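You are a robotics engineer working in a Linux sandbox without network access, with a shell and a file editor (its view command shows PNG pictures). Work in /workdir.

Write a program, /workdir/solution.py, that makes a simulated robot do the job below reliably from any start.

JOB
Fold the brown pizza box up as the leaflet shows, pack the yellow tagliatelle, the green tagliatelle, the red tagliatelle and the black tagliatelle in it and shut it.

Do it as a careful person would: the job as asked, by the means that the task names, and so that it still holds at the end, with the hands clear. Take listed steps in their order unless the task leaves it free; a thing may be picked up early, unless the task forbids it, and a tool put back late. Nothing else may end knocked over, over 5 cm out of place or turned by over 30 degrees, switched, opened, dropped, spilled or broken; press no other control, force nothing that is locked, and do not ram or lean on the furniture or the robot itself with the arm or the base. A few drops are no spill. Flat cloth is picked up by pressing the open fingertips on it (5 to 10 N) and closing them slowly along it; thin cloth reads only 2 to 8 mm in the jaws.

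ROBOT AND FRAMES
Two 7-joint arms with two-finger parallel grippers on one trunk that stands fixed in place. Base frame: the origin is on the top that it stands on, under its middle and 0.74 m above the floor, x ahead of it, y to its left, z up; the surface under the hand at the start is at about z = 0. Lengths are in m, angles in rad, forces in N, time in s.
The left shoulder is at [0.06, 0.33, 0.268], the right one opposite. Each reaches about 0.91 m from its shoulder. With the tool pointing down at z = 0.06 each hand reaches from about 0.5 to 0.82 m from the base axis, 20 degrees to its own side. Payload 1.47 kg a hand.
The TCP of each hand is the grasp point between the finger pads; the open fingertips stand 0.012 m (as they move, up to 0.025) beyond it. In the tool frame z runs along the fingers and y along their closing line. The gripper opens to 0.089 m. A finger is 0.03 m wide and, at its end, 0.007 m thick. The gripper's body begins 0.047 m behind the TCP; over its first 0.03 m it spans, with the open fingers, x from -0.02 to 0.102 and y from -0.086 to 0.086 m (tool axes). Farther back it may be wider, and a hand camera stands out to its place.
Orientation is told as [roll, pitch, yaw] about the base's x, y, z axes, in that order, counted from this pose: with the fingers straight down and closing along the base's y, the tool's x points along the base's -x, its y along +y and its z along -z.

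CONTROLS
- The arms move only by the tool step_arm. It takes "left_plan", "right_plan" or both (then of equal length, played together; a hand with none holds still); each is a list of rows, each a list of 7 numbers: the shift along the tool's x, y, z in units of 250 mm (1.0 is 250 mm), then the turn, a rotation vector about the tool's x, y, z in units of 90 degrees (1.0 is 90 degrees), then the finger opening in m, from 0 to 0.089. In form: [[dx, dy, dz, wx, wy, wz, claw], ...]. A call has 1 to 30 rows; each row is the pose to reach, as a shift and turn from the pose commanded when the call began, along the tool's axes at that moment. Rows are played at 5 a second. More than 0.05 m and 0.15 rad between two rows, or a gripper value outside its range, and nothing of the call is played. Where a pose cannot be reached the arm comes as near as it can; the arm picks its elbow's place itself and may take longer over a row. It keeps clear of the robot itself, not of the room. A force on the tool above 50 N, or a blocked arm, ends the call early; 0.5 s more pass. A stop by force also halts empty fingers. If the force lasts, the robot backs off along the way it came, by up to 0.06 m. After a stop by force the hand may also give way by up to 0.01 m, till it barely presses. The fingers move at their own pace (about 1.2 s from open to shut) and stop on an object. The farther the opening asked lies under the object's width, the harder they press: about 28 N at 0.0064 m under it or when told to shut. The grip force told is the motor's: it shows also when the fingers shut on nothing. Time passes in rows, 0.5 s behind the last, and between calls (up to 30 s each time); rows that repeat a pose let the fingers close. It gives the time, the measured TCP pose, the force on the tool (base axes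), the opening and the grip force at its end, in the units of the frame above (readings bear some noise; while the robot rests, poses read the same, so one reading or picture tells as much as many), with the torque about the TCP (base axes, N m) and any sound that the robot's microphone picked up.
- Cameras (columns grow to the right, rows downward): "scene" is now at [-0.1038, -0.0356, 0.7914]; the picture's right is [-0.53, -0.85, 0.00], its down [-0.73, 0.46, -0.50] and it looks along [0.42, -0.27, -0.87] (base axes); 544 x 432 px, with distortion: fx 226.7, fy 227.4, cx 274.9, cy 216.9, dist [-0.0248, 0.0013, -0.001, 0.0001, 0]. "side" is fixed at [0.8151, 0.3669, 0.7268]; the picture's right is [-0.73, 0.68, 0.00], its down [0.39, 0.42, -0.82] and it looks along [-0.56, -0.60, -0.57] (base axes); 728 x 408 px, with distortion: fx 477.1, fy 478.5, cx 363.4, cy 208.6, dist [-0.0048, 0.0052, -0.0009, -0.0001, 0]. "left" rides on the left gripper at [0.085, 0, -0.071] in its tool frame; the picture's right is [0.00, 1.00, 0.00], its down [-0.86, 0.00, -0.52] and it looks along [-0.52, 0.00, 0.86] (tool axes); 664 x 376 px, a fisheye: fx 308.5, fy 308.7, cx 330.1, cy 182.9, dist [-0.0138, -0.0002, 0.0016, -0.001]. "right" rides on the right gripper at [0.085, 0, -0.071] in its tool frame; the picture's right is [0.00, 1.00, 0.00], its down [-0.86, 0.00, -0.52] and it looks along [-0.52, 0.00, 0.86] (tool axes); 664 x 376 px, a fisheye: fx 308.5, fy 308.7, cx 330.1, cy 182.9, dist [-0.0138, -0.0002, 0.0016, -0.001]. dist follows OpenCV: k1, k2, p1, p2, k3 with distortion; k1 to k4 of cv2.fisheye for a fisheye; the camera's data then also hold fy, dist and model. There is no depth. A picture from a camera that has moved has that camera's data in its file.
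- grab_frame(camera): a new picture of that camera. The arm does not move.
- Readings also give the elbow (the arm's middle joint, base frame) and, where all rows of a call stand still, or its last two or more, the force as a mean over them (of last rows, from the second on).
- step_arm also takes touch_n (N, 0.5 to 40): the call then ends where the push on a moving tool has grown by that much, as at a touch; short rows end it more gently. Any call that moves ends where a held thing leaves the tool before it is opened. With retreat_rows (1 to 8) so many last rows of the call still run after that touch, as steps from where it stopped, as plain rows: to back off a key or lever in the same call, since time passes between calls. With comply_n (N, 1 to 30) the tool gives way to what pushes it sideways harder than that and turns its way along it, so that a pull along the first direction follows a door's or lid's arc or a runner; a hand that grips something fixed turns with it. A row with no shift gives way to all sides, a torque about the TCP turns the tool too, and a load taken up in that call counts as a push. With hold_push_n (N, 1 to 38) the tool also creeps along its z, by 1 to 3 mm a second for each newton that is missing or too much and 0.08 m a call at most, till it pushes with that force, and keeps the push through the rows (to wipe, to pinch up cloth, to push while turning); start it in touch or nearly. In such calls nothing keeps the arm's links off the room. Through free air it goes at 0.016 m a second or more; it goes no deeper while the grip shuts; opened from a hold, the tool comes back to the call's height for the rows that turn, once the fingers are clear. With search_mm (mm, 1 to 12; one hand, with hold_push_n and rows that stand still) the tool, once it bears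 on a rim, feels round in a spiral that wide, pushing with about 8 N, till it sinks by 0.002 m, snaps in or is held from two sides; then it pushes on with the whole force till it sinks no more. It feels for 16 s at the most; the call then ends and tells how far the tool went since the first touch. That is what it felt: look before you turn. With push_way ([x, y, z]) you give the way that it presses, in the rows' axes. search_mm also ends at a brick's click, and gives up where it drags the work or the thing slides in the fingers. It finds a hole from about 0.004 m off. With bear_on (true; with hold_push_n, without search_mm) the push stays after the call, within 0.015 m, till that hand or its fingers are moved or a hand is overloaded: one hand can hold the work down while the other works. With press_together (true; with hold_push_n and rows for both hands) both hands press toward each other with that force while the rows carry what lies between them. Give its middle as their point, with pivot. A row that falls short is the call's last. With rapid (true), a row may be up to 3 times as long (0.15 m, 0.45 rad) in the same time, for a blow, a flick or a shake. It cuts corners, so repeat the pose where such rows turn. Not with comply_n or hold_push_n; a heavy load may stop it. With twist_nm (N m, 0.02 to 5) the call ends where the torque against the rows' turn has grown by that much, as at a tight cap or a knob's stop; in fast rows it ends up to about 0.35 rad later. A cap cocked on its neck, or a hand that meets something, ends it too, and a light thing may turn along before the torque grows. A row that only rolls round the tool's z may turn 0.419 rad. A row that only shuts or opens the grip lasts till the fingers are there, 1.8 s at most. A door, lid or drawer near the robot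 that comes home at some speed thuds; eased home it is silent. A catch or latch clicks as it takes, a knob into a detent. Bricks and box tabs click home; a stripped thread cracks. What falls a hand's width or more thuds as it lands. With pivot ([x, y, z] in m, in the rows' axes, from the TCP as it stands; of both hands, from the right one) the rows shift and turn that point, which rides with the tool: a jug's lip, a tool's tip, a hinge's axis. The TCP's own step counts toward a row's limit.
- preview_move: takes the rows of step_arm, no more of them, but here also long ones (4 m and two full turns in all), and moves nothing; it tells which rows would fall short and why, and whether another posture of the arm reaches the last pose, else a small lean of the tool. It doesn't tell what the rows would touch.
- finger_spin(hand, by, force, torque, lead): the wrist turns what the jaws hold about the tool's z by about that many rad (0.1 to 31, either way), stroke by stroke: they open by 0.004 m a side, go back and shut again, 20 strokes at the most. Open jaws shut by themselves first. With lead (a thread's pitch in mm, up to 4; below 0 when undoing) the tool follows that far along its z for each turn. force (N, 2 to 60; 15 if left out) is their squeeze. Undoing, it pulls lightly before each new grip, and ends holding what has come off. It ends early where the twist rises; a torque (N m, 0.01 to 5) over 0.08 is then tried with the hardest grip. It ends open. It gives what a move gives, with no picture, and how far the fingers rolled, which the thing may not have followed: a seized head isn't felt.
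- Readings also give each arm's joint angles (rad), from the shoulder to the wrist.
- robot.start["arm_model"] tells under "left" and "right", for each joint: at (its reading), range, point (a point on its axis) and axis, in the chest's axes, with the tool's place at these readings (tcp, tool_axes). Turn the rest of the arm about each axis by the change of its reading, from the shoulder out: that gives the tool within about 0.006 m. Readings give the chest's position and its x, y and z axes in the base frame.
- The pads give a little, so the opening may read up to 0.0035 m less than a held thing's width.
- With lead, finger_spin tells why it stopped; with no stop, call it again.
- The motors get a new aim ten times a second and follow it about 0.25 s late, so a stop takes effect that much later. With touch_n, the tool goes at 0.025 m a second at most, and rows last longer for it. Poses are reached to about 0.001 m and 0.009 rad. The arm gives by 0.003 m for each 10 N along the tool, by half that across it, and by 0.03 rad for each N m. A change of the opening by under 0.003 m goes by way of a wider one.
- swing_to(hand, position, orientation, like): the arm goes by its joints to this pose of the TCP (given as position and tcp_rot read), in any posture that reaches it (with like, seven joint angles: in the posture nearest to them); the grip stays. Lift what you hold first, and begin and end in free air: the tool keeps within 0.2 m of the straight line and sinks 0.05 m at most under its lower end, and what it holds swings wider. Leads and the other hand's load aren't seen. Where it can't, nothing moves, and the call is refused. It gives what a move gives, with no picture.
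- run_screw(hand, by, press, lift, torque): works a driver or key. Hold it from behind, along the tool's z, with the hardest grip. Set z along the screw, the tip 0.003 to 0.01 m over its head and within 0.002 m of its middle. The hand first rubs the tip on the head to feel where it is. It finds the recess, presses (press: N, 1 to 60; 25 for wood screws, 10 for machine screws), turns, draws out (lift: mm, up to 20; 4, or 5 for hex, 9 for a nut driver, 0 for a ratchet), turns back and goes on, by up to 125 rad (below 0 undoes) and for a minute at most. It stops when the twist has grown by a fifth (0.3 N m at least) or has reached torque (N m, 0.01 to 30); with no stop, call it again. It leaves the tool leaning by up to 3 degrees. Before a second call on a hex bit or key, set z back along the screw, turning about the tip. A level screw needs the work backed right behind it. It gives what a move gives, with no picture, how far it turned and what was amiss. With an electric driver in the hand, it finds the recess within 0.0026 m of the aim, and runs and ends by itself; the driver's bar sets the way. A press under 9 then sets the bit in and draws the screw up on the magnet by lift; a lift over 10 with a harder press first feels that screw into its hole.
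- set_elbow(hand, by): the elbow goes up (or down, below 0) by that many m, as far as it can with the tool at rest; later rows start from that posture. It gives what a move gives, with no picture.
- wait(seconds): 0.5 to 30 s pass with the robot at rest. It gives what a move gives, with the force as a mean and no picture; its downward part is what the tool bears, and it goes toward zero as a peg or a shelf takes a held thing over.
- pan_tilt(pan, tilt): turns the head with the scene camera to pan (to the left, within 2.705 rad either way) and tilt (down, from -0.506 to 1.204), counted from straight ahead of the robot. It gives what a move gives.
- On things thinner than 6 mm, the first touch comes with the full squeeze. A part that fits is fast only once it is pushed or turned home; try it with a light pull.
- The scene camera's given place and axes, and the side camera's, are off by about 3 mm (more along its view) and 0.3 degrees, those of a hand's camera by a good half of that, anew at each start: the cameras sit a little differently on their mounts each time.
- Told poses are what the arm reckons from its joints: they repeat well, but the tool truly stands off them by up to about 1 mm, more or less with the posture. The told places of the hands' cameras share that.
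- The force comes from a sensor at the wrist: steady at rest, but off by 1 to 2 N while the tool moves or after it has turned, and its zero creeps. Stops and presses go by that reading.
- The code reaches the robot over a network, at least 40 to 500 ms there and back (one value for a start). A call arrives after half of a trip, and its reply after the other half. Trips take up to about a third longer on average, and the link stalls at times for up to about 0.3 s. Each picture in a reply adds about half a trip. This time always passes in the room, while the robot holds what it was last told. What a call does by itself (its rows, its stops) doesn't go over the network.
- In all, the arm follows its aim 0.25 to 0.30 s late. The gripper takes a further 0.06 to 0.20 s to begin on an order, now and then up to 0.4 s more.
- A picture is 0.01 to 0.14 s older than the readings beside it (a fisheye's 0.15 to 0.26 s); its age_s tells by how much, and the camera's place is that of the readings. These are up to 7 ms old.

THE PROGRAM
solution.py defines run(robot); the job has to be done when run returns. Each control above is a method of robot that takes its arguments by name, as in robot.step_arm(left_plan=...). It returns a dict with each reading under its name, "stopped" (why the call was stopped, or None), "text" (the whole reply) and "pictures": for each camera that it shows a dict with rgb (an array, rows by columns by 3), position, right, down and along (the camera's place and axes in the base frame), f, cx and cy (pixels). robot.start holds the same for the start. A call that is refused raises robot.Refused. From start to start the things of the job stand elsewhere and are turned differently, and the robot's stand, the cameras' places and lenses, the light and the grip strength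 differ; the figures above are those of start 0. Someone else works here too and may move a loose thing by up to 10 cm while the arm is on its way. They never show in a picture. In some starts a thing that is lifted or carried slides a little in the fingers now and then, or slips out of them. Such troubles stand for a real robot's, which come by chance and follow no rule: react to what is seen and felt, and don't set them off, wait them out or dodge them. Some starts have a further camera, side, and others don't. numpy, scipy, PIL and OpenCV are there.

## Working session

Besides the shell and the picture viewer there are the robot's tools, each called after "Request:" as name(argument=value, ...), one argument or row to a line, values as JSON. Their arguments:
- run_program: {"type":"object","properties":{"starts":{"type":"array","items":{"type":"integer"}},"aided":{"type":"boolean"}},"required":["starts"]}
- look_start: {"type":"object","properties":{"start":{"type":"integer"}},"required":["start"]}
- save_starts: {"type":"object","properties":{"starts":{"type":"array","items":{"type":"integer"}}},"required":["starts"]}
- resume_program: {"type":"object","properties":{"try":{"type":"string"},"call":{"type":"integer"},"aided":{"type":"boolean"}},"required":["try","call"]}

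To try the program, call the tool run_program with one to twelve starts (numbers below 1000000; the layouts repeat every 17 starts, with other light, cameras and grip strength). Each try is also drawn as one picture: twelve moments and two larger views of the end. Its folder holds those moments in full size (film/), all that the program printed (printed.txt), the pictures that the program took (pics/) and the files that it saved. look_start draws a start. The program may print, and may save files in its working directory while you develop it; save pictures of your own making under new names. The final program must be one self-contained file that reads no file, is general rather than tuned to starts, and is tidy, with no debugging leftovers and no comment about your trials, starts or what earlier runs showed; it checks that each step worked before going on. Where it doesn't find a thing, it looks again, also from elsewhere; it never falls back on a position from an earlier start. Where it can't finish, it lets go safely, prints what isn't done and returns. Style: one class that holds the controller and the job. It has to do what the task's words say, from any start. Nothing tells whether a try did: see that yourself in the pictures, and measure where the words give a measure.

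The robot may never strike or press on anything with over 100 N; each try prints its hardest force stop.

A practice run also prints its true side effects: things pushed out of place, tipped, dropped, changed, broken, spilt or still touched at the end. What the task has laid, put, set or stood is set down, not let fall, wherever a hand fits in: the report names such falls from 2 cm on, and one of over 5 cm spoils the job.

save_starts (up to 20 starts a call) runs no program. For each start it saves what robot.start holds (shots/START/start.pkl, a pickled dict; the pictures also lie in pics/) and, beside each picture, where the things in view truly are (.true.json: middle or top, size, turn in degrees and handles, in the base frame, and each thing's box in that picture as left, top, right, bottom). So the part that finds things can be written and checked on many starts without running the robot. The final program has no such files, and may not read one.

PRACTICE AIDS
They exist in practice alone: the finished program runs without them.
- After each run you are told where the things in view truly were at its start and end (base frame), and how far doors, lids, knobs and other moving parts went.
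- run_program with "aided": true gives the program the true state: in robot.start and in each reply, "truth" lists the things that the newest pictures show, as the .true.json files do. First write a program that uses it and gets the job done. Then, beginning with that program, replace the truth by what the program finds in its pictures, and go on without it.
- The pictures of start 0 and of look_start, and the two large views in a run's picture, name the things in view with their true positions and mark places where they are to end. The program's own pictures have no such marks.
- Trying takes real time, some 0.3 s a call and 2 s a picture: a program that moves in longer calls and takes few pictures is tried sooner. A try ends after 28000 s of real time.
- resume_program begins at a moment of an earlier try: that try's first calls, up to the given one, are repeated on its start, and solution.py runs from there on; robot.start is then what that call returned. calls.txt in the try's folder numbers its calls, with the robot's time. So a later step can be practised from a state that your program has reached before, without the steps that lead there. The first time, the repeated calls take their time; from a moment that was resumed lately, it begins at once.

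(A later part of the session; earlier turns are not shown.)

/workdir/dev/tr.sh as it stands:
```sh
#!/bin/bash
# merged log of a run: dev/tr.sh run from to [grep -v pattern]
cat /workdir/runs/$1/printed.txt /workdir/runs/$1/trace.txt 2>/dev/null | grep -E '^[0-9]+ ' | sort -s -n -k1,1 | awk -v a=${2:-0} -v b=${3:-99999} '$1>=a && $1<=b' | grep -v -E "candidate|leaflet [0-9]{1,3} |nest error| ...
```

View /workdir/runs/048_start48/film.png

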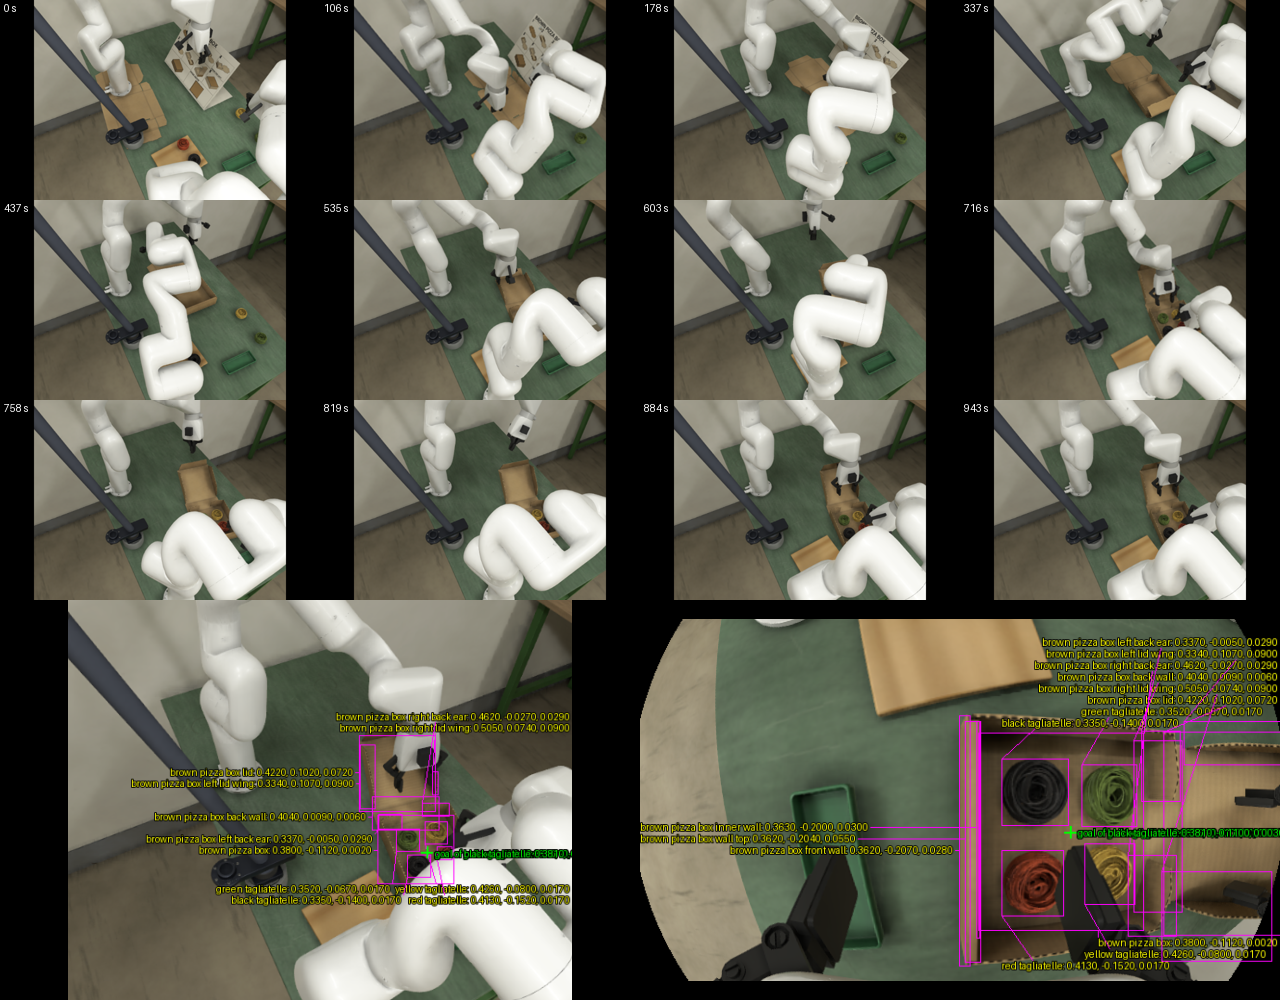

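```bash
cd /workdir && for s in 34 35 36 39 40 42 49; do echo "== $s"; dev/tr.sh 048_start$s | grep -E "STEP inner|roll|pinch|CLICK|click|before inner" | grep -v HITCH | cut -c1-110; done
```

```text
== 34
517 STEP inner wall 2.29 right 0 [0.    0.079 0.03 ]
517  look 29 before inner wall    
546   roll FW=62 WT=17 IW=82 F [-3.  1.  1.]
550   roll FW=77 WT=12 LFE=88 F [-4.  2.  1.]
556   roll FW=91 WT=52 IW=124 LFE=90 F [-0.  1.  3.]
565 pinch 0.0093 [-2.1 -0.1 -2.3]
576   click WT=81 IW=100 RS=89 F [  1. -10.  34.]
== 35
390 STEP inner wall 1.91 right 1 [0.    0.079 0.03 ]
390  look 23 before inner wall    
415   roll FW=68 WT=30 IW=61 RFE=86 F [2. 1. 5.]
419   roll FW=81 WT=27 RS=84 RFE=88 LFE=88 F [2. 0. 4.]
425   roll FW=91 WT=56 IW=122 RS=88 RFE=90 LS=88 LFE=90 F [ 1. -1.  6.]
432 pinch 0.0115 [2.8 2.  6. ]
437   click WT=81 IW=99 F [-6.  4. 38.]
== 36
301 STEP inner wall 2.45 right 1 [0.    0.072 0.027]
301  look 19 before inner wall    
320   roll FW=65 WT=15 IW=82 RS=84 RFE=85 LS=85 LFE=86 F [-0. -2.  3.]
323   roll FW=81 WT=10 RFE=88 LFE=88 F [ 0. -1.  3.]
329   roll FW=90 WT=49 IW=122 RS=87 RFE=90 LS=87 F [ 0.  2. 10.]
337 pinch 0.0096 [0.7 0.1 0.2]
342   click WT=81 IW=99 RS=89 LS=89 LFE=90 F [ -3. -13.  42.]
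== 39
578  look 25 before inner wall    BAD RFE 123/-9
578 STEP inner wall 2.86 right 0 [0.007 0.072 0.03 ]
605   roll FW=59 WT=13 IW=88 RS=76 RFE=-18 F [-1. -1.  2.]
662  look 29 before inner wall    BAD WT -30/1 IW 86/56
662 STEP inner wall 3.13 right 1 [0.027 0.071 0.03 ]
683   roll FW=68 WT=6 IW=89 RS=68 RFE=-11 F [-1. -1.  1.]
686   roll FW=78 WT=5 RS=65 LFE=88 F [-0. -2.  2.]
693   roll FW=91 WT=56 IW=123 RS=60 RFE=-7 LFE=90 F [ 1. -3.  3.]
704 pinch 0.0097 [ 0.  -0.5 -0.8]
711   click WT=81 IW=100 LS=89 F [ 1. -8. 34.]
== 40
309 STEP inner wall 2.44 right 3 [0.027 0.071 0.03 ]
309  look 23 before inner wall    
328   roll FW=62 WT=15 IW=84 RS=83 RFE=84 LFE=85 F [-1. -3.  3.]
331   roll FW=78 WT=9 RFE=87 LS=84 LFE=88 F [ 0. -4.  3.]
338   roll FW=90 WT=34 IW=116 RS=86 RFE=90 LS=86 LFE=90 F [-1.  6. 12.]
346 pinch 0.01 [-0.8 -1.9  1.7]
351   NO CLICK WT=68 IW=112 RS=88 LS=88 F [ -3. -21.  42.]
378  look 25 before inner wall    BAD WT 23/39 IW 105/72 RFE 118/85 LFE 118/85
378 STEP inner wall 2.17 right 3 [0.027 0.071 0.03 ]
395   roll LS=86 F [-0. -2.  1.]
398   roll FW=87 WT=41 IW=59 RFE=89 LFE=89 F [ 0. -4.  3.]
423  look 27 before inner wall    BAD WT 29/39 RFE 118/84 LFE 118/84
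423 STEP inner wall 2.16 right 3 [0.027 0.071 0.03 ]
440   roll RS=84 F [-1. -2.  0.]
442   roll FW=84 WT=46 IW=57 RFE=89 LFE=89 F [-0. -4.  3.]
448   roll FW=91 WT=53 IW=106 RS=87 RFE=92 LFE=92 F [ -3. -13.  19.]
462 pinch 0.03 [-0.4  3.7 20.2]
547   NO CLICK WT=90 IW=71 RS=89 RFE=90 RBE=81 LS=89 LFE=90 F [-8. -4. 47.]
664 STEP inner wall 2.08 left 4 [-0.021  0.079  0.03 ]
664  look 37 before inner wall    
682   roll FW=52 WT=45 IW=67 F [ 0. -0. -0.]
684   roll FW=84 WT=56 IW=57 RFE=89 LFE=89 F [-2.  2.  3.]
690   roll FW=90 WT=71 IW=101 RS=88 RFE=91 LFE=91 F [-4.  6. 13.]
705 pinch 0.03 [-0.8 -1.2  0.3]
734 STEP inner wall 1.96 left 4 [-0.021  0.079  0.03 ]
734  look 39 before inner wall    
753   roll IW=64 RS=86 F [-0.  0. -0.]
756   roll FW=84 WT=56 IW=51 RFE=89 LFE=102 F [-4.  2.  4.]
761   roll FW=90 WT=70 IW=100 RS=88 RFE=91 LFE=91 F [-7.  7. 16.]
776 pinch 0.03 [-0.5 -1.   0.6]
777   NO CLICK WT=73 RFE=90 LFE=90 F [-6. -6. 47.]
== 42
357 STEP inner wall 2.27 right 0 [0.    0.079 0.028]
357  look 25 before inner wall    
377   roll FW=62 WT=17 IW=83 RS=82 RFE=84 LS=84 LFE=85 F [-3. -2.  3.]
380   roll FW=76 WT=12 RFE=87 LFE=87 F [-4. -0.  6.]
385   roll FW=90 WT=33 IW=109 RS=85 RFE=91 LFE=91 F [ 5. -4. 25.]
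401 pinch 0.03 [ 0.1 -0.2  3.4]
404   NO CLICK WT=72 IW=102 RS=88 RFE=90 LS=88 LFE=90 F [ 6. -9. 43.]
431  look 27 before inner wall    BAD WT 14/41 IW 133/66 RFE 53/82 LFE 106/84
431 STEP inner wall 2.81 right 0 [0.    0.079 0.028]
448   roll FW=52 RS=82 LS=85 F [-1. -1.  1.]
450   roll FW=81 WT=49 IW=54 RFE=88 LFE=88 F [-3. -2.  4.]
455   roll FW=91 WT=55 IW=107 RS=87 RFE=92 LS=87 LFE=92 F [ -4. -11.  22.]
473 pinch 0.0304 [ 1.2 -0.2  2.9]
476   NO CLICK WT=76 IW=95 RFE=90 LFE=90 F [ 4. -2. 42.]
518  look 31 before inner wall    BAD WT 64/44 RFE 173/83 LFE 126/85
518 STEP inner wall 1.57 right 0 [0.    0.079 0.028]
536   roll WT=42 IW=65 LS=85 F [-1. -2.  2.]
539   roll FW=80 RS=82 RFE=88 LFE=88 F [-2. -4.  0.]
545   roll FW=89 WT=49 IW=112 RS=86 RFE=90 F [-3. -6. 16.]
551 pinch 0.0099 [ 1.7 -2.1  1.5]
557   click WT=80 IW=101 RS=89 LS=89 LFE=90 F [ -4. -14.  36.]
== 49
255 STEP inner wall 1.72 right 0 [0.    0.079 0.03 ]
255  look 17 before inner wall    
276   roll FW=60 WT=14 IW=87 RS=85 RFE=85 LFE=85 F [-1. -2.  2.]
280   roll FW=77 WT=8 RFE=88 LS=83 LFE=87 F [-2. -0.  2.]
285   roll FW=90 WT=44 IW=123 RS=87 RFE=90 LS=87 LFE=90 F [2. 5. 4.]
292 pinch 0.0099 [ 0.5 -0.3 -0.4]
299   NO CLICK WT=72 IW=108 F [ -3. -14.  41.]
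335  look 19 before inner wall    BAD WT 48/40 LFE 58/84
335 STEP inner wall 2.11 right 3 [0.02  0.072 0.027]
352   roll LS=85 F [-2.  0. -2.]
355   roll FW=80 RS=85 RFE=88 LFE=88 F [-3. -1. -1.]
360   roll FW=90 WT=53 IW=113 RS=87 LS=87 LFE=90 F [-3. -2. 10.]
367 pinch 0.0099 [-3.3  0.6 -1.8]
373   click WT=80 IW=100 RS=89 RFE=90 LS=89 F [ -5. -12.  36.]
```

```bash
cd /workdir && awk '{print}' runs/048_start42/calls.txt | grep -nE " (37[0-9]|38[0-9]|39[0-9]|40[0-5])(\.[0-9])? ?s" | cut -c1-150 | head -50; grep -E "^(37|38|39|40)[0-9] " runs/048_start42/printed.txt | cut -c1-150; cat dev/x5.py dev/x6.py | head -40
```

```text
255:255 370.4 s step_arm
256:256 372.2 s step_arm
257:257 376.8 s step_arm
258:258 376.9 s grab_frame
259:259 379.5 s step_arm
260:260 379.6 s grab_frame
261:261 384.6 s step_arm
262:262 384.7 s grab_frame
263:263 385.6 s step_arm
264:264 388.8 s step_arm
265:265 394.4 s step_arm
266:266 400.9 s step_arm
267:267 401.7 s step_arm
268:268 402.5 s step_arm
269:269 403.3 s step_arm
270:270 404.2 s step_arm
271:271 404.3 s grab_frame
272:272 405.4 s step_arm
409 STOP right stopped in ): the held thing left the tool; the commanded pose is now the []
def run(robot):
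    j=Aided(robot); j.probe('begin',('scene','left'))
    if j.leaflet is None: j.leaflet=np.array([0.45,-0.12,-1.57])
    def trial(point,gap,force,d,dyaw,tag,hands=HANDS):
        strokes=[]
        goal=j.place+np.array([*d,0.0])
        for yaw in np.arange(8)*np.pi/4:
            t=placed(j.place,tip_pose([*point,CARD],upright(turn(Z,yaw)@X),gap))
            e=(t[0]+[*d,0],turn(Z,dyaw)@t[1],gap)
            strokes.append([raised(t,0.05),t,e,raised(e,0.05)])
        for cost,h,which,goals in j.solo_plans(strokes,hands)[:3]:
            if j.arrange(goals,{h:gap}): break
        s=strokes[which]; before=j.place.copy()
        j.move(h,[raised(s[1],0.005)]); z=-force/5000
        j.move(h,[raised(s[1],z)],step=0.005)
        z-=(force-j.force(h)[2])/4000; j.move(h,[raised(s[1],z)]); f0=j.force(h)
        j.move(h,[raised(s[2],z)],step=0.012,turn_step=0.05); f1=j.force(h); err=(j.pose(h)[0]-j.aim[h][0])*1000
        j.move(h,[s[3]]); j.digest(robot.grab_frame(camera=h).get('truth',[])); j.digest(robot.grab_frame(camera='scene').get('truth',[]))
        print(tag,h,'want',d,round(dyaw*57.3),'got',(j.place-before)*[1,1,57.3],'f0',f0,'f1',f1,'err',err)
    trial((0,0.06),0.0,12,(0,0.04),0,'shut12')
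    trial((0,0.06),0.0,25,(0,0.04),0,'shut25')
    trial((0,0.06),0.0,5,(0,0.04),0,'shut5')
    trial((0,0.06),0.06,10,(0.02,0.0),0,'open x')
    trial((0,0.24),0.0,10,(0.03,0.0),0,'lid x')
    trial((0,0.06),0.08,10,(0,0.0),-0.2,'open turn')
    trial((0,0.12),0.08,10,(0,0.0),0.2,'open turn back wall')
    trial((0,0.12),0.0,10,(0,0.0),-0.2,'shut turn back wall')
    trial((0,0.12),0.08,4,(0,0.0),0.2,'open turn back wall 4')
def run(robot):
    j=Aided(robot); j.place=np.array([0.291, -0.021, 0.047381135398761945]); j.tfolds={'base': 0.0, 'front wall': 0.0, 'wall top': -0.0, 'inner wall': -0.0, 'back wall': 0.0, 'lid': -0.0, 'lid flap': 0.0, 'right side': 85.5, 'right front ear': 83.0, 'right back ear': 82.7, 'right lid wing': 0.0, 'left side': 87.0, 'left front ear': 84.0, 'left back ear': 83.8, 'left lid wing': 0.5}
    curl,catch,tuck,lean=j.roll_paths(1,0.35); h='right'
    j.aim[h]=placed(j.place,catch[-1])
    for k,pose in enumerate(between([catch[-1]]+tuck,0.008,0.06)):
        ok=j.try_move(h,[placed(j.place,pose)]); j.snap((h,)); j.snap(('left',)) if k%3==0 else 0
        print(k,(pose[0]*1000).round(),round(pose[2]*1000),round(j.now[h+'_opening']*1000),j.changes(),j.force(h).round(),np.array(j.now[h+'_moment']).round(1),j.force('left').round(),((j.tplace-j.place)*[1000,1000,57]).round(1))
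        if not ok or np.linalg.norm(j.force(h))>40: break
```

```bash
cd /workdir && wc -l src/*.py dev/*.py && cat src/a_head.py
```

```text
   298 src/a_head.py
    80 src/b_kin.py
   198 src/b_see.py
   390 src/c_core.py
   213 src/d_place.py
   483 src/e_act.py
   218 src/f_see.py
    56 src/g_run.py
   102 dev/aid.py
   171 dev/d_act_old.py
   289 dev/d_act_v2.py
    11 dev/data.py
    15 dev/e1.py
    23 dev/e2.py
    31 dev/e3.py
    25 dev/e4.py
    19 dev/e5.py
    35 dev/e6.py
     8 dev/e7.py
    27 dev/fake.py
    17 dev/fitc.py
    64 dev/kin.py
    79 dev/lib0.py
     1 dev/model.py
    14 dev/mont.py
    20 dev/ov.py
    27 dev/st.py
    18 dev/t1.py
    42 dev/t2.py
    16 dev/t3.py
    14 dev/t4.py
    13 dev/t5.py
    15 dev/t6.py
    21 dev/t7.py
    34 dev/vis.py
    45 dev/vt.py
     3 dev/x0.py
     7 dev/x1.py
    12 dev/x2.py
    28 dev/x3.py
     5 dev/x4.py
    28 dev/x5.py
     8 dev/x6.py
    15 dev/x9.py
  3238 total
"""Folds a pizza box from its flat blank, packs four pasta nests in it and shuts it.

Lengths are in m. A pose is (TCP, tool axes, opening), a place on the table is (x, y, yaw), and the
box's folds are in degrees from flat. The box frame has its origin under the middle of the base,
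y toward the lid and z up.
"""
import itertools
import re
from collections import namedtuple

import cv2
import numpy as np
from scipy import linalg, ndimage, sparse
from scipy.spatial.transform import Rotation

HANDS = ("left", "right")
OTHER = {"left": "right", "right": "left"}
X, Y, Z = np.eye(3)
HOME = np.zeros(3)
TOOL_DOWN = np.diag([-1.0, 1.0, -1.0])
WIDE = 0.0888
ELBOW_LIMIT = 2.95

CARD = 0.003
WALL_HEIGHT = 0.0565
HOLD_FORCE = 38
DWELL = 7
# Card springs back, so each kind of flap is bent to the first angle in order to rest at the second.
BENDS = {"side": (155, 87), "ear": (163, 84), "wing": (160, 91), "flap": (115, 66)}
STAGES = (("right side", "left side"),
          ("right front ear", "right back ear", "left back ear", "left front ear"),
          ("inner wall",),
          ("right lid wing", "left lid wing", "lid flap"),
          ("back wall",),
          ("lid",))
RESTS = {name: {name: BENDS[name.split()[-1]][1]} for stage in STAGES for name in stage if name.split()[-1] in BENDS}
RESTS.update({"inner wall": {"front wall": 90, "wall top": 81, "inner wall": 99}, "back wall": {"back wall": 29},
              "lid": {"back wall": 88, "lid": 94, "lid flap": 86}})
SLACK = {"side": 12, "ear": 15, "wing": 9, "flap": 15, "wall": 10, "top": 10, "lid": 8}
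FOLD_GUESSES = [{name: angle} for stage in STAGES for name in stage if name.split()[-1] in BENDS
                for angle in (-100, -60, -20) * ("ear" in name) + (0, 25, 45, 65, 85, 110)]
FOLD_GUESSES += [dict(zip(RESTS["inner wall"], angles))
                 for angles in ((0, 0, 0), (0, 0, 40), (15, 5, 90), (48, 3, 66), (52, 30, 72), (90, 80, 100))]
FOLD_GUESSES += [{"back wall": wall, "lid": lid}
                 for wall, lid in ((0, 0), (15, 0), (30, 0), (50, 5), (75, 25), (88, 55), (88, 75), (88, 85), (88, 94))]
RIM_WEIGHT, PRIOR, EDGE_NOISE, MOUNT_DRIFT = 25, 60, 0.002, 0.15
CAMERAS = ("left", "right", "scene", "side")
LENS, LENS_TILT = np.array([0.085, 0, -0.071]), 0.544
LOOKOUTS = [(0.3, -0.42), (0.3, 0.2), (0.2, -0.12), (0.48, -0.3), (0.2, -0.6), (0.5, 0.1), (0.3, 0.4), (0.45, -0.55)]
HEADROOM = 0.29
MOUNT_DOUBT = np.outer([0.6, 0.6, 1, 1], [0.003, 0.003, 0.004, 0.005, 0.005, 0.005]).ravel()
FRONT_EDGE, FRONT_FLAP = np.array([0, -0.1534, 0]), 0.0526
ROLL_GRIPS = list(itertools.product((1, -1), (0, 0.35, -0.35)))
FLAP_TILTS = (0, -0.3, 0.3)
DRAG_SLIP = 1.3
EASY = 2.2
NEST_GRIP = 0.049
NEST_SPOTS = {"yellow": (0.039, 0.037), "green": (-0.039, 0.037), "red": (0.039, -0.037), "black": (-0.039, -0.037)}
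NEST_RADIUS, NEST_HEIGHT, BOARD = 0.027, 0.028, 0.012
LEAFLET = (0.42, 0.193, 0.265)
LEAFLET_LEAN = np.radians(30)

# Tints (log of red and of blue over green), counted from the table's.
TINTS = {"table": (0, 0), "card": (0.33, -0.12), "paper": (0.18, 0.15), "floor": (0.24, 0.04), "tray": (-0.22, -0.08),
         "yellow": (0.36, -0.48), "green": (0.01, -0.38), "red": (0.9, -0.15)}

# The map of the table top.
CELL = 0.01
MAP = np.stack(np.meshgrid(np.arange(-75, 105) * CELL, np.arange(-100, 100) * CELL, 0.0, indexing="ij"), -1)[:, :, 0]

# One hand plays one of the strokes while the other presses with one of the holds. The sequels are the
# strokes that either plays afterwards, and the sweep is where the card passes.
Task = namedtuple("Task", "strokes holds push sweep handicap sequels", defaults=(0.0, ()))
Plan = namedtuple("Plan", "cost hand stroke goals hold", defaults=(None,))
Way = namedtuple("Way", "cost stroke posture balls")
# A view is a picture sorted into layers by colour. A sheet is what a view tells about one thing, laid on the table.
View = namedtuple("View", "camera picture layers weight")
Sheet = namedtuple("Sheet", "eye corner cell area rims", defaults=(None,))


class Hitch(Exception):
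    """A step could not be carried through."""


def mirrored(points):
    return [(-x, y) for x, y in reversed(points)]


def symmetric(points):
    return points + mirrored(points)


def blank_panels():
    """The blank, lying flat: name -> (parent, point on the crease, way outward, outline)."""
    side = [(91.6, -93.2), (144.6, -93.2), (144.6, 93.2), (91.6, 93.2)]
    back_ear = [(94, 93.2), (142, 93.2), (142, 139), (129, 152), (94, 152)]
    front_ear = [(x, -y) for x, y in reversed(back_ear)]
    wing = [(86.9, 155), (103, 159), (117, 170), (127, 187), (131, 205), (131, 306), (86.9, 324)]
    inner = [(33, -206), (33, -209), (68, -209), (68, -206), (87, -206), (87, -156.7)]
    panels = {
        "base": (None, (0, 0), X, symmetric([(91.6, -96.5), (91.6, 96.5)])),
        "front wall": ("base", (0, -96.5), -Y, symmetric([(91.6, -150.1), (91.6, -96.5)])),
        "wall top": ("front wall", (0, -150.1), -Y, symmetric([(87, -156.7), (87, -150.1)])),
        "inner wall": ("wall top", (0, -156.7), -Y, symmetric(inner)),
        "back wall": ("base", (0, 96.5), Y, symmetric([(91.6, 96.5), (91.6, 149.7)])),
        "lid": ("back wall", (0, 149.7), Y, symmetric([(86.9, 149.7), (86.9, 333)])),
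        "lid flap": ("lid", (0, 333), Y, symmetric([(82, 333), (70, 377)])),
    }
    for name, sign, flip in (("right", 1, list), ("left", -1, mirrored)):
        panels[name + " side"] = ("base", (sign * 91.6, 0), sign * X, flip(side))
        panels[name + " front ear"] = (name + " side", (sign * 118, -93.2), -Y, flip(front_ear))
        panels[name + " back ear"] = (name + " side", (sign * 118, 93.2), Y, flip(back_ear))
        panels[name + " lid wing"] = ("lid", (sign * 86.9, 255), sign * X, flip(wing))

    def metres(points):
        points = np.array(points, float) / 1000
        return np.concatenate([points, np.full(points.shape[:-1] + (1,), CARD / 2)], -1)

    return {name: (parent, metres(crease), out, metres(outline))
            for name, (parent, crease, out, outline) in panels.items()}


PANELS = blank_panels()
FOLDS = list(PANELS)[1:]

# The robot's fixed parts as capsules: both ends and the radius.
TRUNK = [((0, 0, 0), (0, 0, 0.01), 0.055), ((-0.08, 0, 0.08), (0.06, 0, 0.08), 0.03),
         ((0, 0, 0.1), (-0.1, 0, 0.75), 0.028), ((-0.1, -0.03, 0.78), (-0.1, 0.03, 0.78), 0.07)]


def unit(v):
    v = np.asarray(v, float)
    return v / np.linalg.norm(v, axis=-1, keepdims=True)


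def dot(a, b):
    return np.sum(a * b, -1)


def apply(rot, v):
    return (rot @ np.asarray(v, float)[..., None])[..., 0]


def inverse(rot):
    return np.swapaxes(rot, -1, -2)


def wrap(angle):
    return (angle + np.pi) % (2 * np.pi) - np.pi


def turn(axis, angle):
    """Rotation matrices about unit axes; both arguments broadcast."""
    angle = np.asarray(angle, float)[..., None, None]
    cross = np.cross(np.asarray(axis, float)[..., None, :], -np.eye(3))
    return np.eye(3) + np.sin(angle) * cross + (1 - np.cos(angle)) * (cross @ cross)


def angle_about(axis, a, b):
    return np.arctan2(dot(axis, np.cross(a, b)), dot(a, b) - dot(a, axis) * dot(b, axis))


def turns_meeting(axis, v, w, value):
    """Both angles t for which turn(axis, t) @ v has the given dot product with w (nan if none)."""
    along = dot(axis, v) * dot(axis, w)
    a, b = dot(v, w) - along, dot(np.cross(axis, v), w)
    with np.errstate(invalid="ignore", divide="ignore"):
        spread = np.arccos((value - along) / np.hypot(a, b))
    return np.arctan2(b, a) + np.stack([spread, -spread])


def upright(closing):
    """The tool's axes with the fingers straight down and closing along the given way."""
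    return np.column_stack([np.cross(closing, -Z), closing, -Z])


def fingertip(gap):
    """How far the fingertips stand beyond the TCP at this opening."""
    return np.interp(gap, [0, 0.02, 0.04, 0.06, 0.075, 0.089], [0.0242, 0.025, 0.0239, 0.0208, 0.017, 0.012])


def tip_pose(point, rot, gap, finger=0):
    """The pose (TCP, axes, opening) that puts a fingertip's pad side, or the middle of both, at a point."""
    return np.asarray(point, float) - rot @ [0, finger * gap / 2, fingertip(gap)], rot, gap


def raised(pose, by):
    return pose[0] + by * Z, pose[1], pose[2]


def placed(place, pose):
    """A pose given in the box frame, for the box at place (x, y, yaw)."""
    rot = turn(Z, place[2])
    return rot @ pose[0] + [place[0], place[1], 0], rot @ pose[1], pose[2]


def seen_from(place, points):
    """Points of the base frame in the frame of a place."""
    return (points - [place[0], place[1], 0]) @ turn(Z, place[2])


def between(poses, step, turn_step):
    """The poses that follow the first one, filled in so that no step is longer than given."""
    out = []
    for (p0, r0, _), (p1, r1, gap) in zip(poses, poses[1:]):
        spin = Rotation.from_matrix(r0.T @ r1).as_rotvec()
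        count = max(1, int(np.ceil(max(np.linalg.norm(p1 - p0) / step, np.linalg.norm(spin) / turn_step) - 1e-6)))
        for share in np.arange(1, count + 1) / count:
            out.append((p0 + (p1 - p0) * share, r0 @ Rotation.from_rotvec(spin * share).as_matrix(), gap))
    return out


def panel_frames(place, folds):
    """Each panel's rotation and shift from the flat blank to the base frame."""
    frames = {}
    for name, (parent, crease, out, _) in PANELS.items():
        if parent is None:
            frames[name] = turn(Z, place[2]), np.array([place[0], place[1], 0.0])
        else:
            rot, shift = frames[parent]
            bend = turn(np.cross(out, Z), np.radians(folds.get(name, 0.0)))
            frames[name] = rot @ bend, shift + rot @ (crease - bend @ crease)
    return frames


def outlines(place, folds):
    """Each panel's corners in the base frame."""
    return {name: PANELS[name][3] @ rot.T + shift for name, (rot, shift) in panel_frames(place, folds).items()}


def subdivided(outline, step):
    """Points along a closed outline, at most a step apart."""
    return np.vstack([np.linspace(a, b, int(np.linalg.norm(b - a) / step) + 1, endpoint=False)
                      for a, b in zip(outline, np.roll(outline, -1, 0))])


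def box_gap(place, folds, points, radii, level=0.0):
    """The gap from each set of balls to a level over the table and to the panels that stand up."""
    distance = points[..., 2] - level
    for name, (rot, shift) in panel_frames(place, folds).items():
        outline = PANELS[name][3]
        if (outline @ rot.T + shift)[:, 2].max() > 0.015:
            local = (points - shift) @ rot
            outside = local - np.clip(local, outline.min(0), outline.max(0))
            distance = np.minimum(distance, np.linalg.norm(outside, axis=-1))
    return (distance - radii).min(-1)


def leaflet_distance(place, points):
    """The distance to the wedge that the leaflet and its stand take up."""
    across, deep, high = np.moveaxis(seen_from(place, points), -1, 0)
    deep = deep + LEAFLET[1] / 2
    face = high * np.sin(LEAFLET_LEAN) - deep * np.cos(LEAFLET_LEAN)
    out = np.stack([np.abs(across) - LEAFLET[0] / 2, np.maximum(face, -deep),
                    np.maximum(high - LEAFLET[2], deep - LEAFLET[1])])
    return np.maximum(np.linalg.norm(np.maximum(out[:2], 0), axis=0) + np.minimum(out[:2].max(0), 0), out[2])


def sample(grid, points, cell=CELL):
    """Values at the given points of a grid that begins at the map's corner."""
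    index = np.moveaxis((points - MAP[0, 0]) / cell, -1, 0)[:grid.ndim]
    return ndimage.map_coordinates(grid, index.reshape(grid.ndim, -1), order=1, mode="nearest").reshape(index.shape[1:])


def capsule_distance(points, a, b):
    a, span = np.asarray(a, float), np.subtract(b, a)
    share = np.clip((points - a) @ span / (span @ span), 0, 1)
    return np.linalg.norm(points - a - share[..., None] * span, axis=-1)


def crowding(gap):
    """The cost of passing something at this distance."""
    return 2.0 * (np.maximum(0, 0.03 - gap) / 0.03) ** 2


def fairly_ranked(costs, groups):
    """The order of some costs, in which no group takes all the first ranks."""
    order = np.lexsort((costs, groups))
    rank = np.arange(len(order)) - np.searchsorted(groups[order], groups[order])
    return order[np.argsort(costs[order] + 0.15 * rank)]


def hand_balls(p, rot, gap):
    """Centres of the balls that cover a hand; their radii are HAND_RADII."""
    gap = np.broadcast_to(gap, p.shape[:-1])[..., None, None]
    local = HAND_BALLS[:, :3] + gap * HAND_BALLS[:, 3:6]
    return p[..., None, :] + local @ inverse(rot)


# Balls over a hand, in the tool frame: centre, its shift for each metre of opening, radius.
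HAND_BALLS = np.array(
    [(0, s * 0.002, 0.010, 0, s * 0.5, -0.12, 0.014) for s in (1, -1)]
    + [(0, s * 0.008, -0.018, 0, s * 0.5, -0.12, 0.019) for s in (1, -1)]
    + [(0, s * 0.034, -0.052, 0, s * 0.37, -0.08, 0.021) for s in (1, -1)]
    + [(0, s * 0.022, -0.082, 0, 0, 0, 0.037) for s in (1, -1)]
    + [(0, 0, z, 0, 0, 0, 0.046) for z in (-0.12, -0.16, -0.2)]
    + [(0.089, 0, -0.08, 0, 0, 0, 0.026), (0.055, 0, -0.1, 0, 0, 0, 0.018)])
HAND_RADII = HAND_BALLS[:, 6]
```

```bash
cd /workdir && cat dev/aid.py dev/x0.py dev/mk.sh dev/tr.sh
```

```text
import time,pickle,json
np.set_printoptions(linewidth=200,suppress=True,precision=3)
def short(n): return ''.join(w[0] for w in n.split()).upper()
class Dev(PizzaBoxJob):
    """Logging and the truth beside the job."""
    verbose=False; record=True
    def __init__(s,robot):
        if 'arm_model' not in robot.start: robot.start['arm_model']=ARM_MODEL
        super().__init__(robot)
        s.known={}; s.tfolds=dict(s.folds); s.tplace=None; s.t0=time.time(); s.shots=0; s.fake=type(robot).__name__=='Fake'; s.last={}
        s.digest(robot.start.get('truth',[]))
    def log(s,*a,when=True):
        if when: print('%.0f'%s.now['clock'],*a)
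    def trace(s,*a):
        if s.verbose: s.log('  ',*a)
        elif not s.fake: open('trace.txt','a').write(' '.join(map(str,('%.0f'%s.now['clock'],)+a))+'\n')
    def digest(s,truth):
        d={t['name']:t for t in truth}; s.known.update(d)
        for k,t in d.items():
            if 'now' in t: s.tfolds[k[16:]]=t['now']
        if 'brown pizza box' in d:
            b=d['brown pizza box']; o=np.array(b['centre'][:2]); yaw=np.radians(b['yaw']); num=den=0
            fr=panel_frames((0,0,0),s.tfolds)
            for k,t in d.items():
                n=k[16:]
                if 'pivot' in t and n in('lid flap','lid','wall top','back wall','front wall'):
                    R,sh=fr[n]; m=(R@PANELS[n][1]+sh)[:2]; v=np.array(t['pivot'][:2])-o; w=m@m
                    if w>0.005: num+=w*np.clip(wrap(np.arctan2(v[1],v[0])-np.arctan2(m[1],m[0])-yaw),-0.012,0.012); den+=w
            yaw+=num/(den+0.005)
            if s.tplace is not None: yaw=s.tplace[2]+wrap(yaw-s.tplace[2])
            s.tplace=np.array([*o,yaw])
        return d
    def snap(s,cams):
        pics={}; truth=[]
        for c in cams:
            r=s.robot.grab_frame(camera=c); truth+=r.get('truth',[]); pics.update(r.get('pictures',{}))
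        s.digest(truth); return pics,truth
    def changes(s):
        out=' '.join('%s=%.0f'%(short(k),v) for k,v in s.tfolds.items() if abs(v-s.last.get(k,0))>1.6)
        s.last.update({k:v for k,v in s.tfolds.items() if abs(v-s.last.get(k,0))>1.6}); return out
    def peek(s,tag,cam):
        if s.fake or 'truth' not in s.robot.start: return
        s.snap((cam,)); s.trace(' ',tag,s.changes(),'F',s.force(cam).round() if cam in HANDS else '')
    def state(s):
        return dict(q={h:s.joints(h).tolist() for h in HANDS},gap={h:s.aim[h][2] for h in HANDS},place=np.array(s.place).tolist(),folds=dict(s.folds),leaflet=np.array(s.leaflet).tolist(),table=np.array(s.table).tolist(),
                    nests={k:list(v) for k,v in s.nests.items()},tplace=np.array(s.tplace).tolist(),tfolds=dict(s.tfolds),clock=s.now['clock'],known=s.known)
class Seeing(Dev):
    """The real thing; the truth, if there is any, is only logged."""
    def __init__(s,robot):
        super().__init__(robot); s.aided='truth' in robot.start; s.recent=[]; s.errs=[]
    def shot(s,camera,picture=None):
        if picture is None:
            r=s.robot.grab_frame(camera=camera); s.digest(r.get('truth',[])); picture=r['pictures'][camera]
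        out=super().shot(camera,picture); s.recent.append((camera,{**picture,'rgb':cv2.imencode('.png',picture['rgb'])[1]},np.packbits(out[2])))
        return out
    def belief(s):
        return pickle.loads(pickle.dumps({k:getattr(s,k) for k in KEEP}))
    def fit_box(s,views):
        before=s.belief(); sd=super().fit_box(views); s.sd=sd*[1000,1000,57.3]; s.before=before; return sd
    def dump(s,tag,n):
        if s.record: pickle.dump(dict(tag=tag,shots=s.recent[-n:],before=s.before,after=s.belief(),now={k:v for k,v in s.now.items() if k not in('pictures','truth')},tplace=s.tplace,tfolds=dict(s.tfolds),known=s.known),open('look%03d.pkl'%s.shots,'wb'))
        s.recent=s.recent[-3:]; s.shots+=1
        d=(s.place-s.before['place'])*[1000,1000,57.3]; moved='moved %s'%d.round(1) if np.abs(d*[1,1,4]).max()>(6 if tag.startswith('before') else 14) and tag!='survey' else ''
        if s.aided:
            e=np.r_[seen_from(s.tplace,s.place*[1,1,0])[:2]*1000,np.degrees(wrap(s.place[2]-s.tplace[2]))]; s.errs.append(e)
            bad=' '.join('%s %.0f/%.0f'%(short(k),v,s.tfolds[k]) for k,v in s.folds.items() if abs(v-s.tfolds[k])>(20 if 'ear' in k else 8))
            err='ERR %s'%e.round(1) if np.abs(e*[1,1,4]).max()>3.5 else ''; ch=s.changes()
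        else:
            bad=err=''; s.tfolds=dict(s.folds); ch=s.changes() if not tag.startswith('before') else ''
        (s.log if bad or err or moved or tag=='inspect' else s.trace)(' look',s.shots-1,tag,ch,moved,err,bad and 'BAD '+bad)
    def survey(s):
        super().survey(); s.dump('survey',len(s.recent))
    def look(s,tag,views=()):
        out=super().look(tag,views); s.dump(tag,len(out)+(tag=='inspect')); return out
    def find_nest(s,colour,views):
        ok=super().find_nest(colour,views); t=s.known.get(colour+' tagliatelle')
        if ok and t:
            e=1000*(s.nests[colour]-[*t['centre'][:2],t['foot_top_z'][0]]); (s.log if np.abs(e).max()>5 else s.trace)('nest error',colour,e.round())
        s.log('NEST NOT FOUND',colour,when=not ok)
        if s.record and len(views)==1: pickle.dump(dict(colour=colour,shots=s.recent[-1:],before=s.belief(),known=s.known),open('nest%03d_%d.pkl'%(s.shots,s.now['clock']),'wb'))
        return ok
KEEP=('place','folds','leaflet','table','clutter','odds','nests','tints','mounts','mount_doubt','bent','touched','done')
class Aided(Dev):
    """For dry runs: no pictures."""
    def survey(s):
        k=s.known; y=k['leaflet']['yaw']
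        s.table=np.array([0.168,-0.037,np.radians(45.6),0.345,0.6] if y>-60 else [0.29,0.17 if k['leaflet']['centre'][1]>0.1 else -0.13,0,0.35,0.6])
        s.leaflet=np.array([*k['leaflet']['centre'][:2],np.radians(y)]); s.map_room(); s.place=s.tplace.copy(); s.odds=np.zeros((0,3))
        s.nests={c:np.array([*k[c+' tagliatelle']['centre'][:2],k[c+' tagliatelle']['foot_top_z'][0]]) for c in NEST_SPOTS}
        d=np.full(MAP.shape[:2],1.0)
        for n,t in k.items():
            if n in('pasta board','crumb tray') or 'tagliatelle' in n:
                l=np.abs(seen_from([*t['centre'][:2],np.radians(t['yaw'])],MAP)[...,:2])-np.array(t['size'][:2])/2
                d=np.minimum(d,np.linalg.norm(np.maximum(l,0),axis=-1))
        s.clutter=d
    def look(s,tag,views=()): return []
    def views(s,*c): return []
    def find_nest(s,c,views): return True
    def put(s,c,hand,tilt):
        super().put(c,hand,tilt); s.nests[c]=standing(np.array([*NEST_SPOTS[c],CARD]),s.place)
def run(robot):
    j=(Aided if type(robot).__name__=='Fake' else Seeing)(robot); j.run(); print('real',round(time.time()-j.t0),'sim',round(j.now['clock']))
    if getattr(j,'errs',None): print('rms',np.sqrt((np.array(j.errs)**2).mean(0)))
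#!/bin/bash
cd /workdir; cat src/*.py dev/model.py dev/aid.py $1 > solution.py; python -c "import ast;ast.parse(open('solution.py').read())"
#!/bin/bash
# merged log of a run: dev/tr.sh run from to [grep -v pattern]
cat /workdir/runs/$1/printed.txt /workdir/runs/$1/trace.txt 2>/dev/null | grep -E '^[0-9]+ ' | sort -s -n -k1,1 | awk -v a=${2:-0} -v b=${3:-99999} '$1>=a && $1<=b' | grep -v -E "candidate|leaflet [0-9]{1,3} |nest error|floor |press |lookout|${4:-zzzz}" | cut -c1-${W:-150}
```

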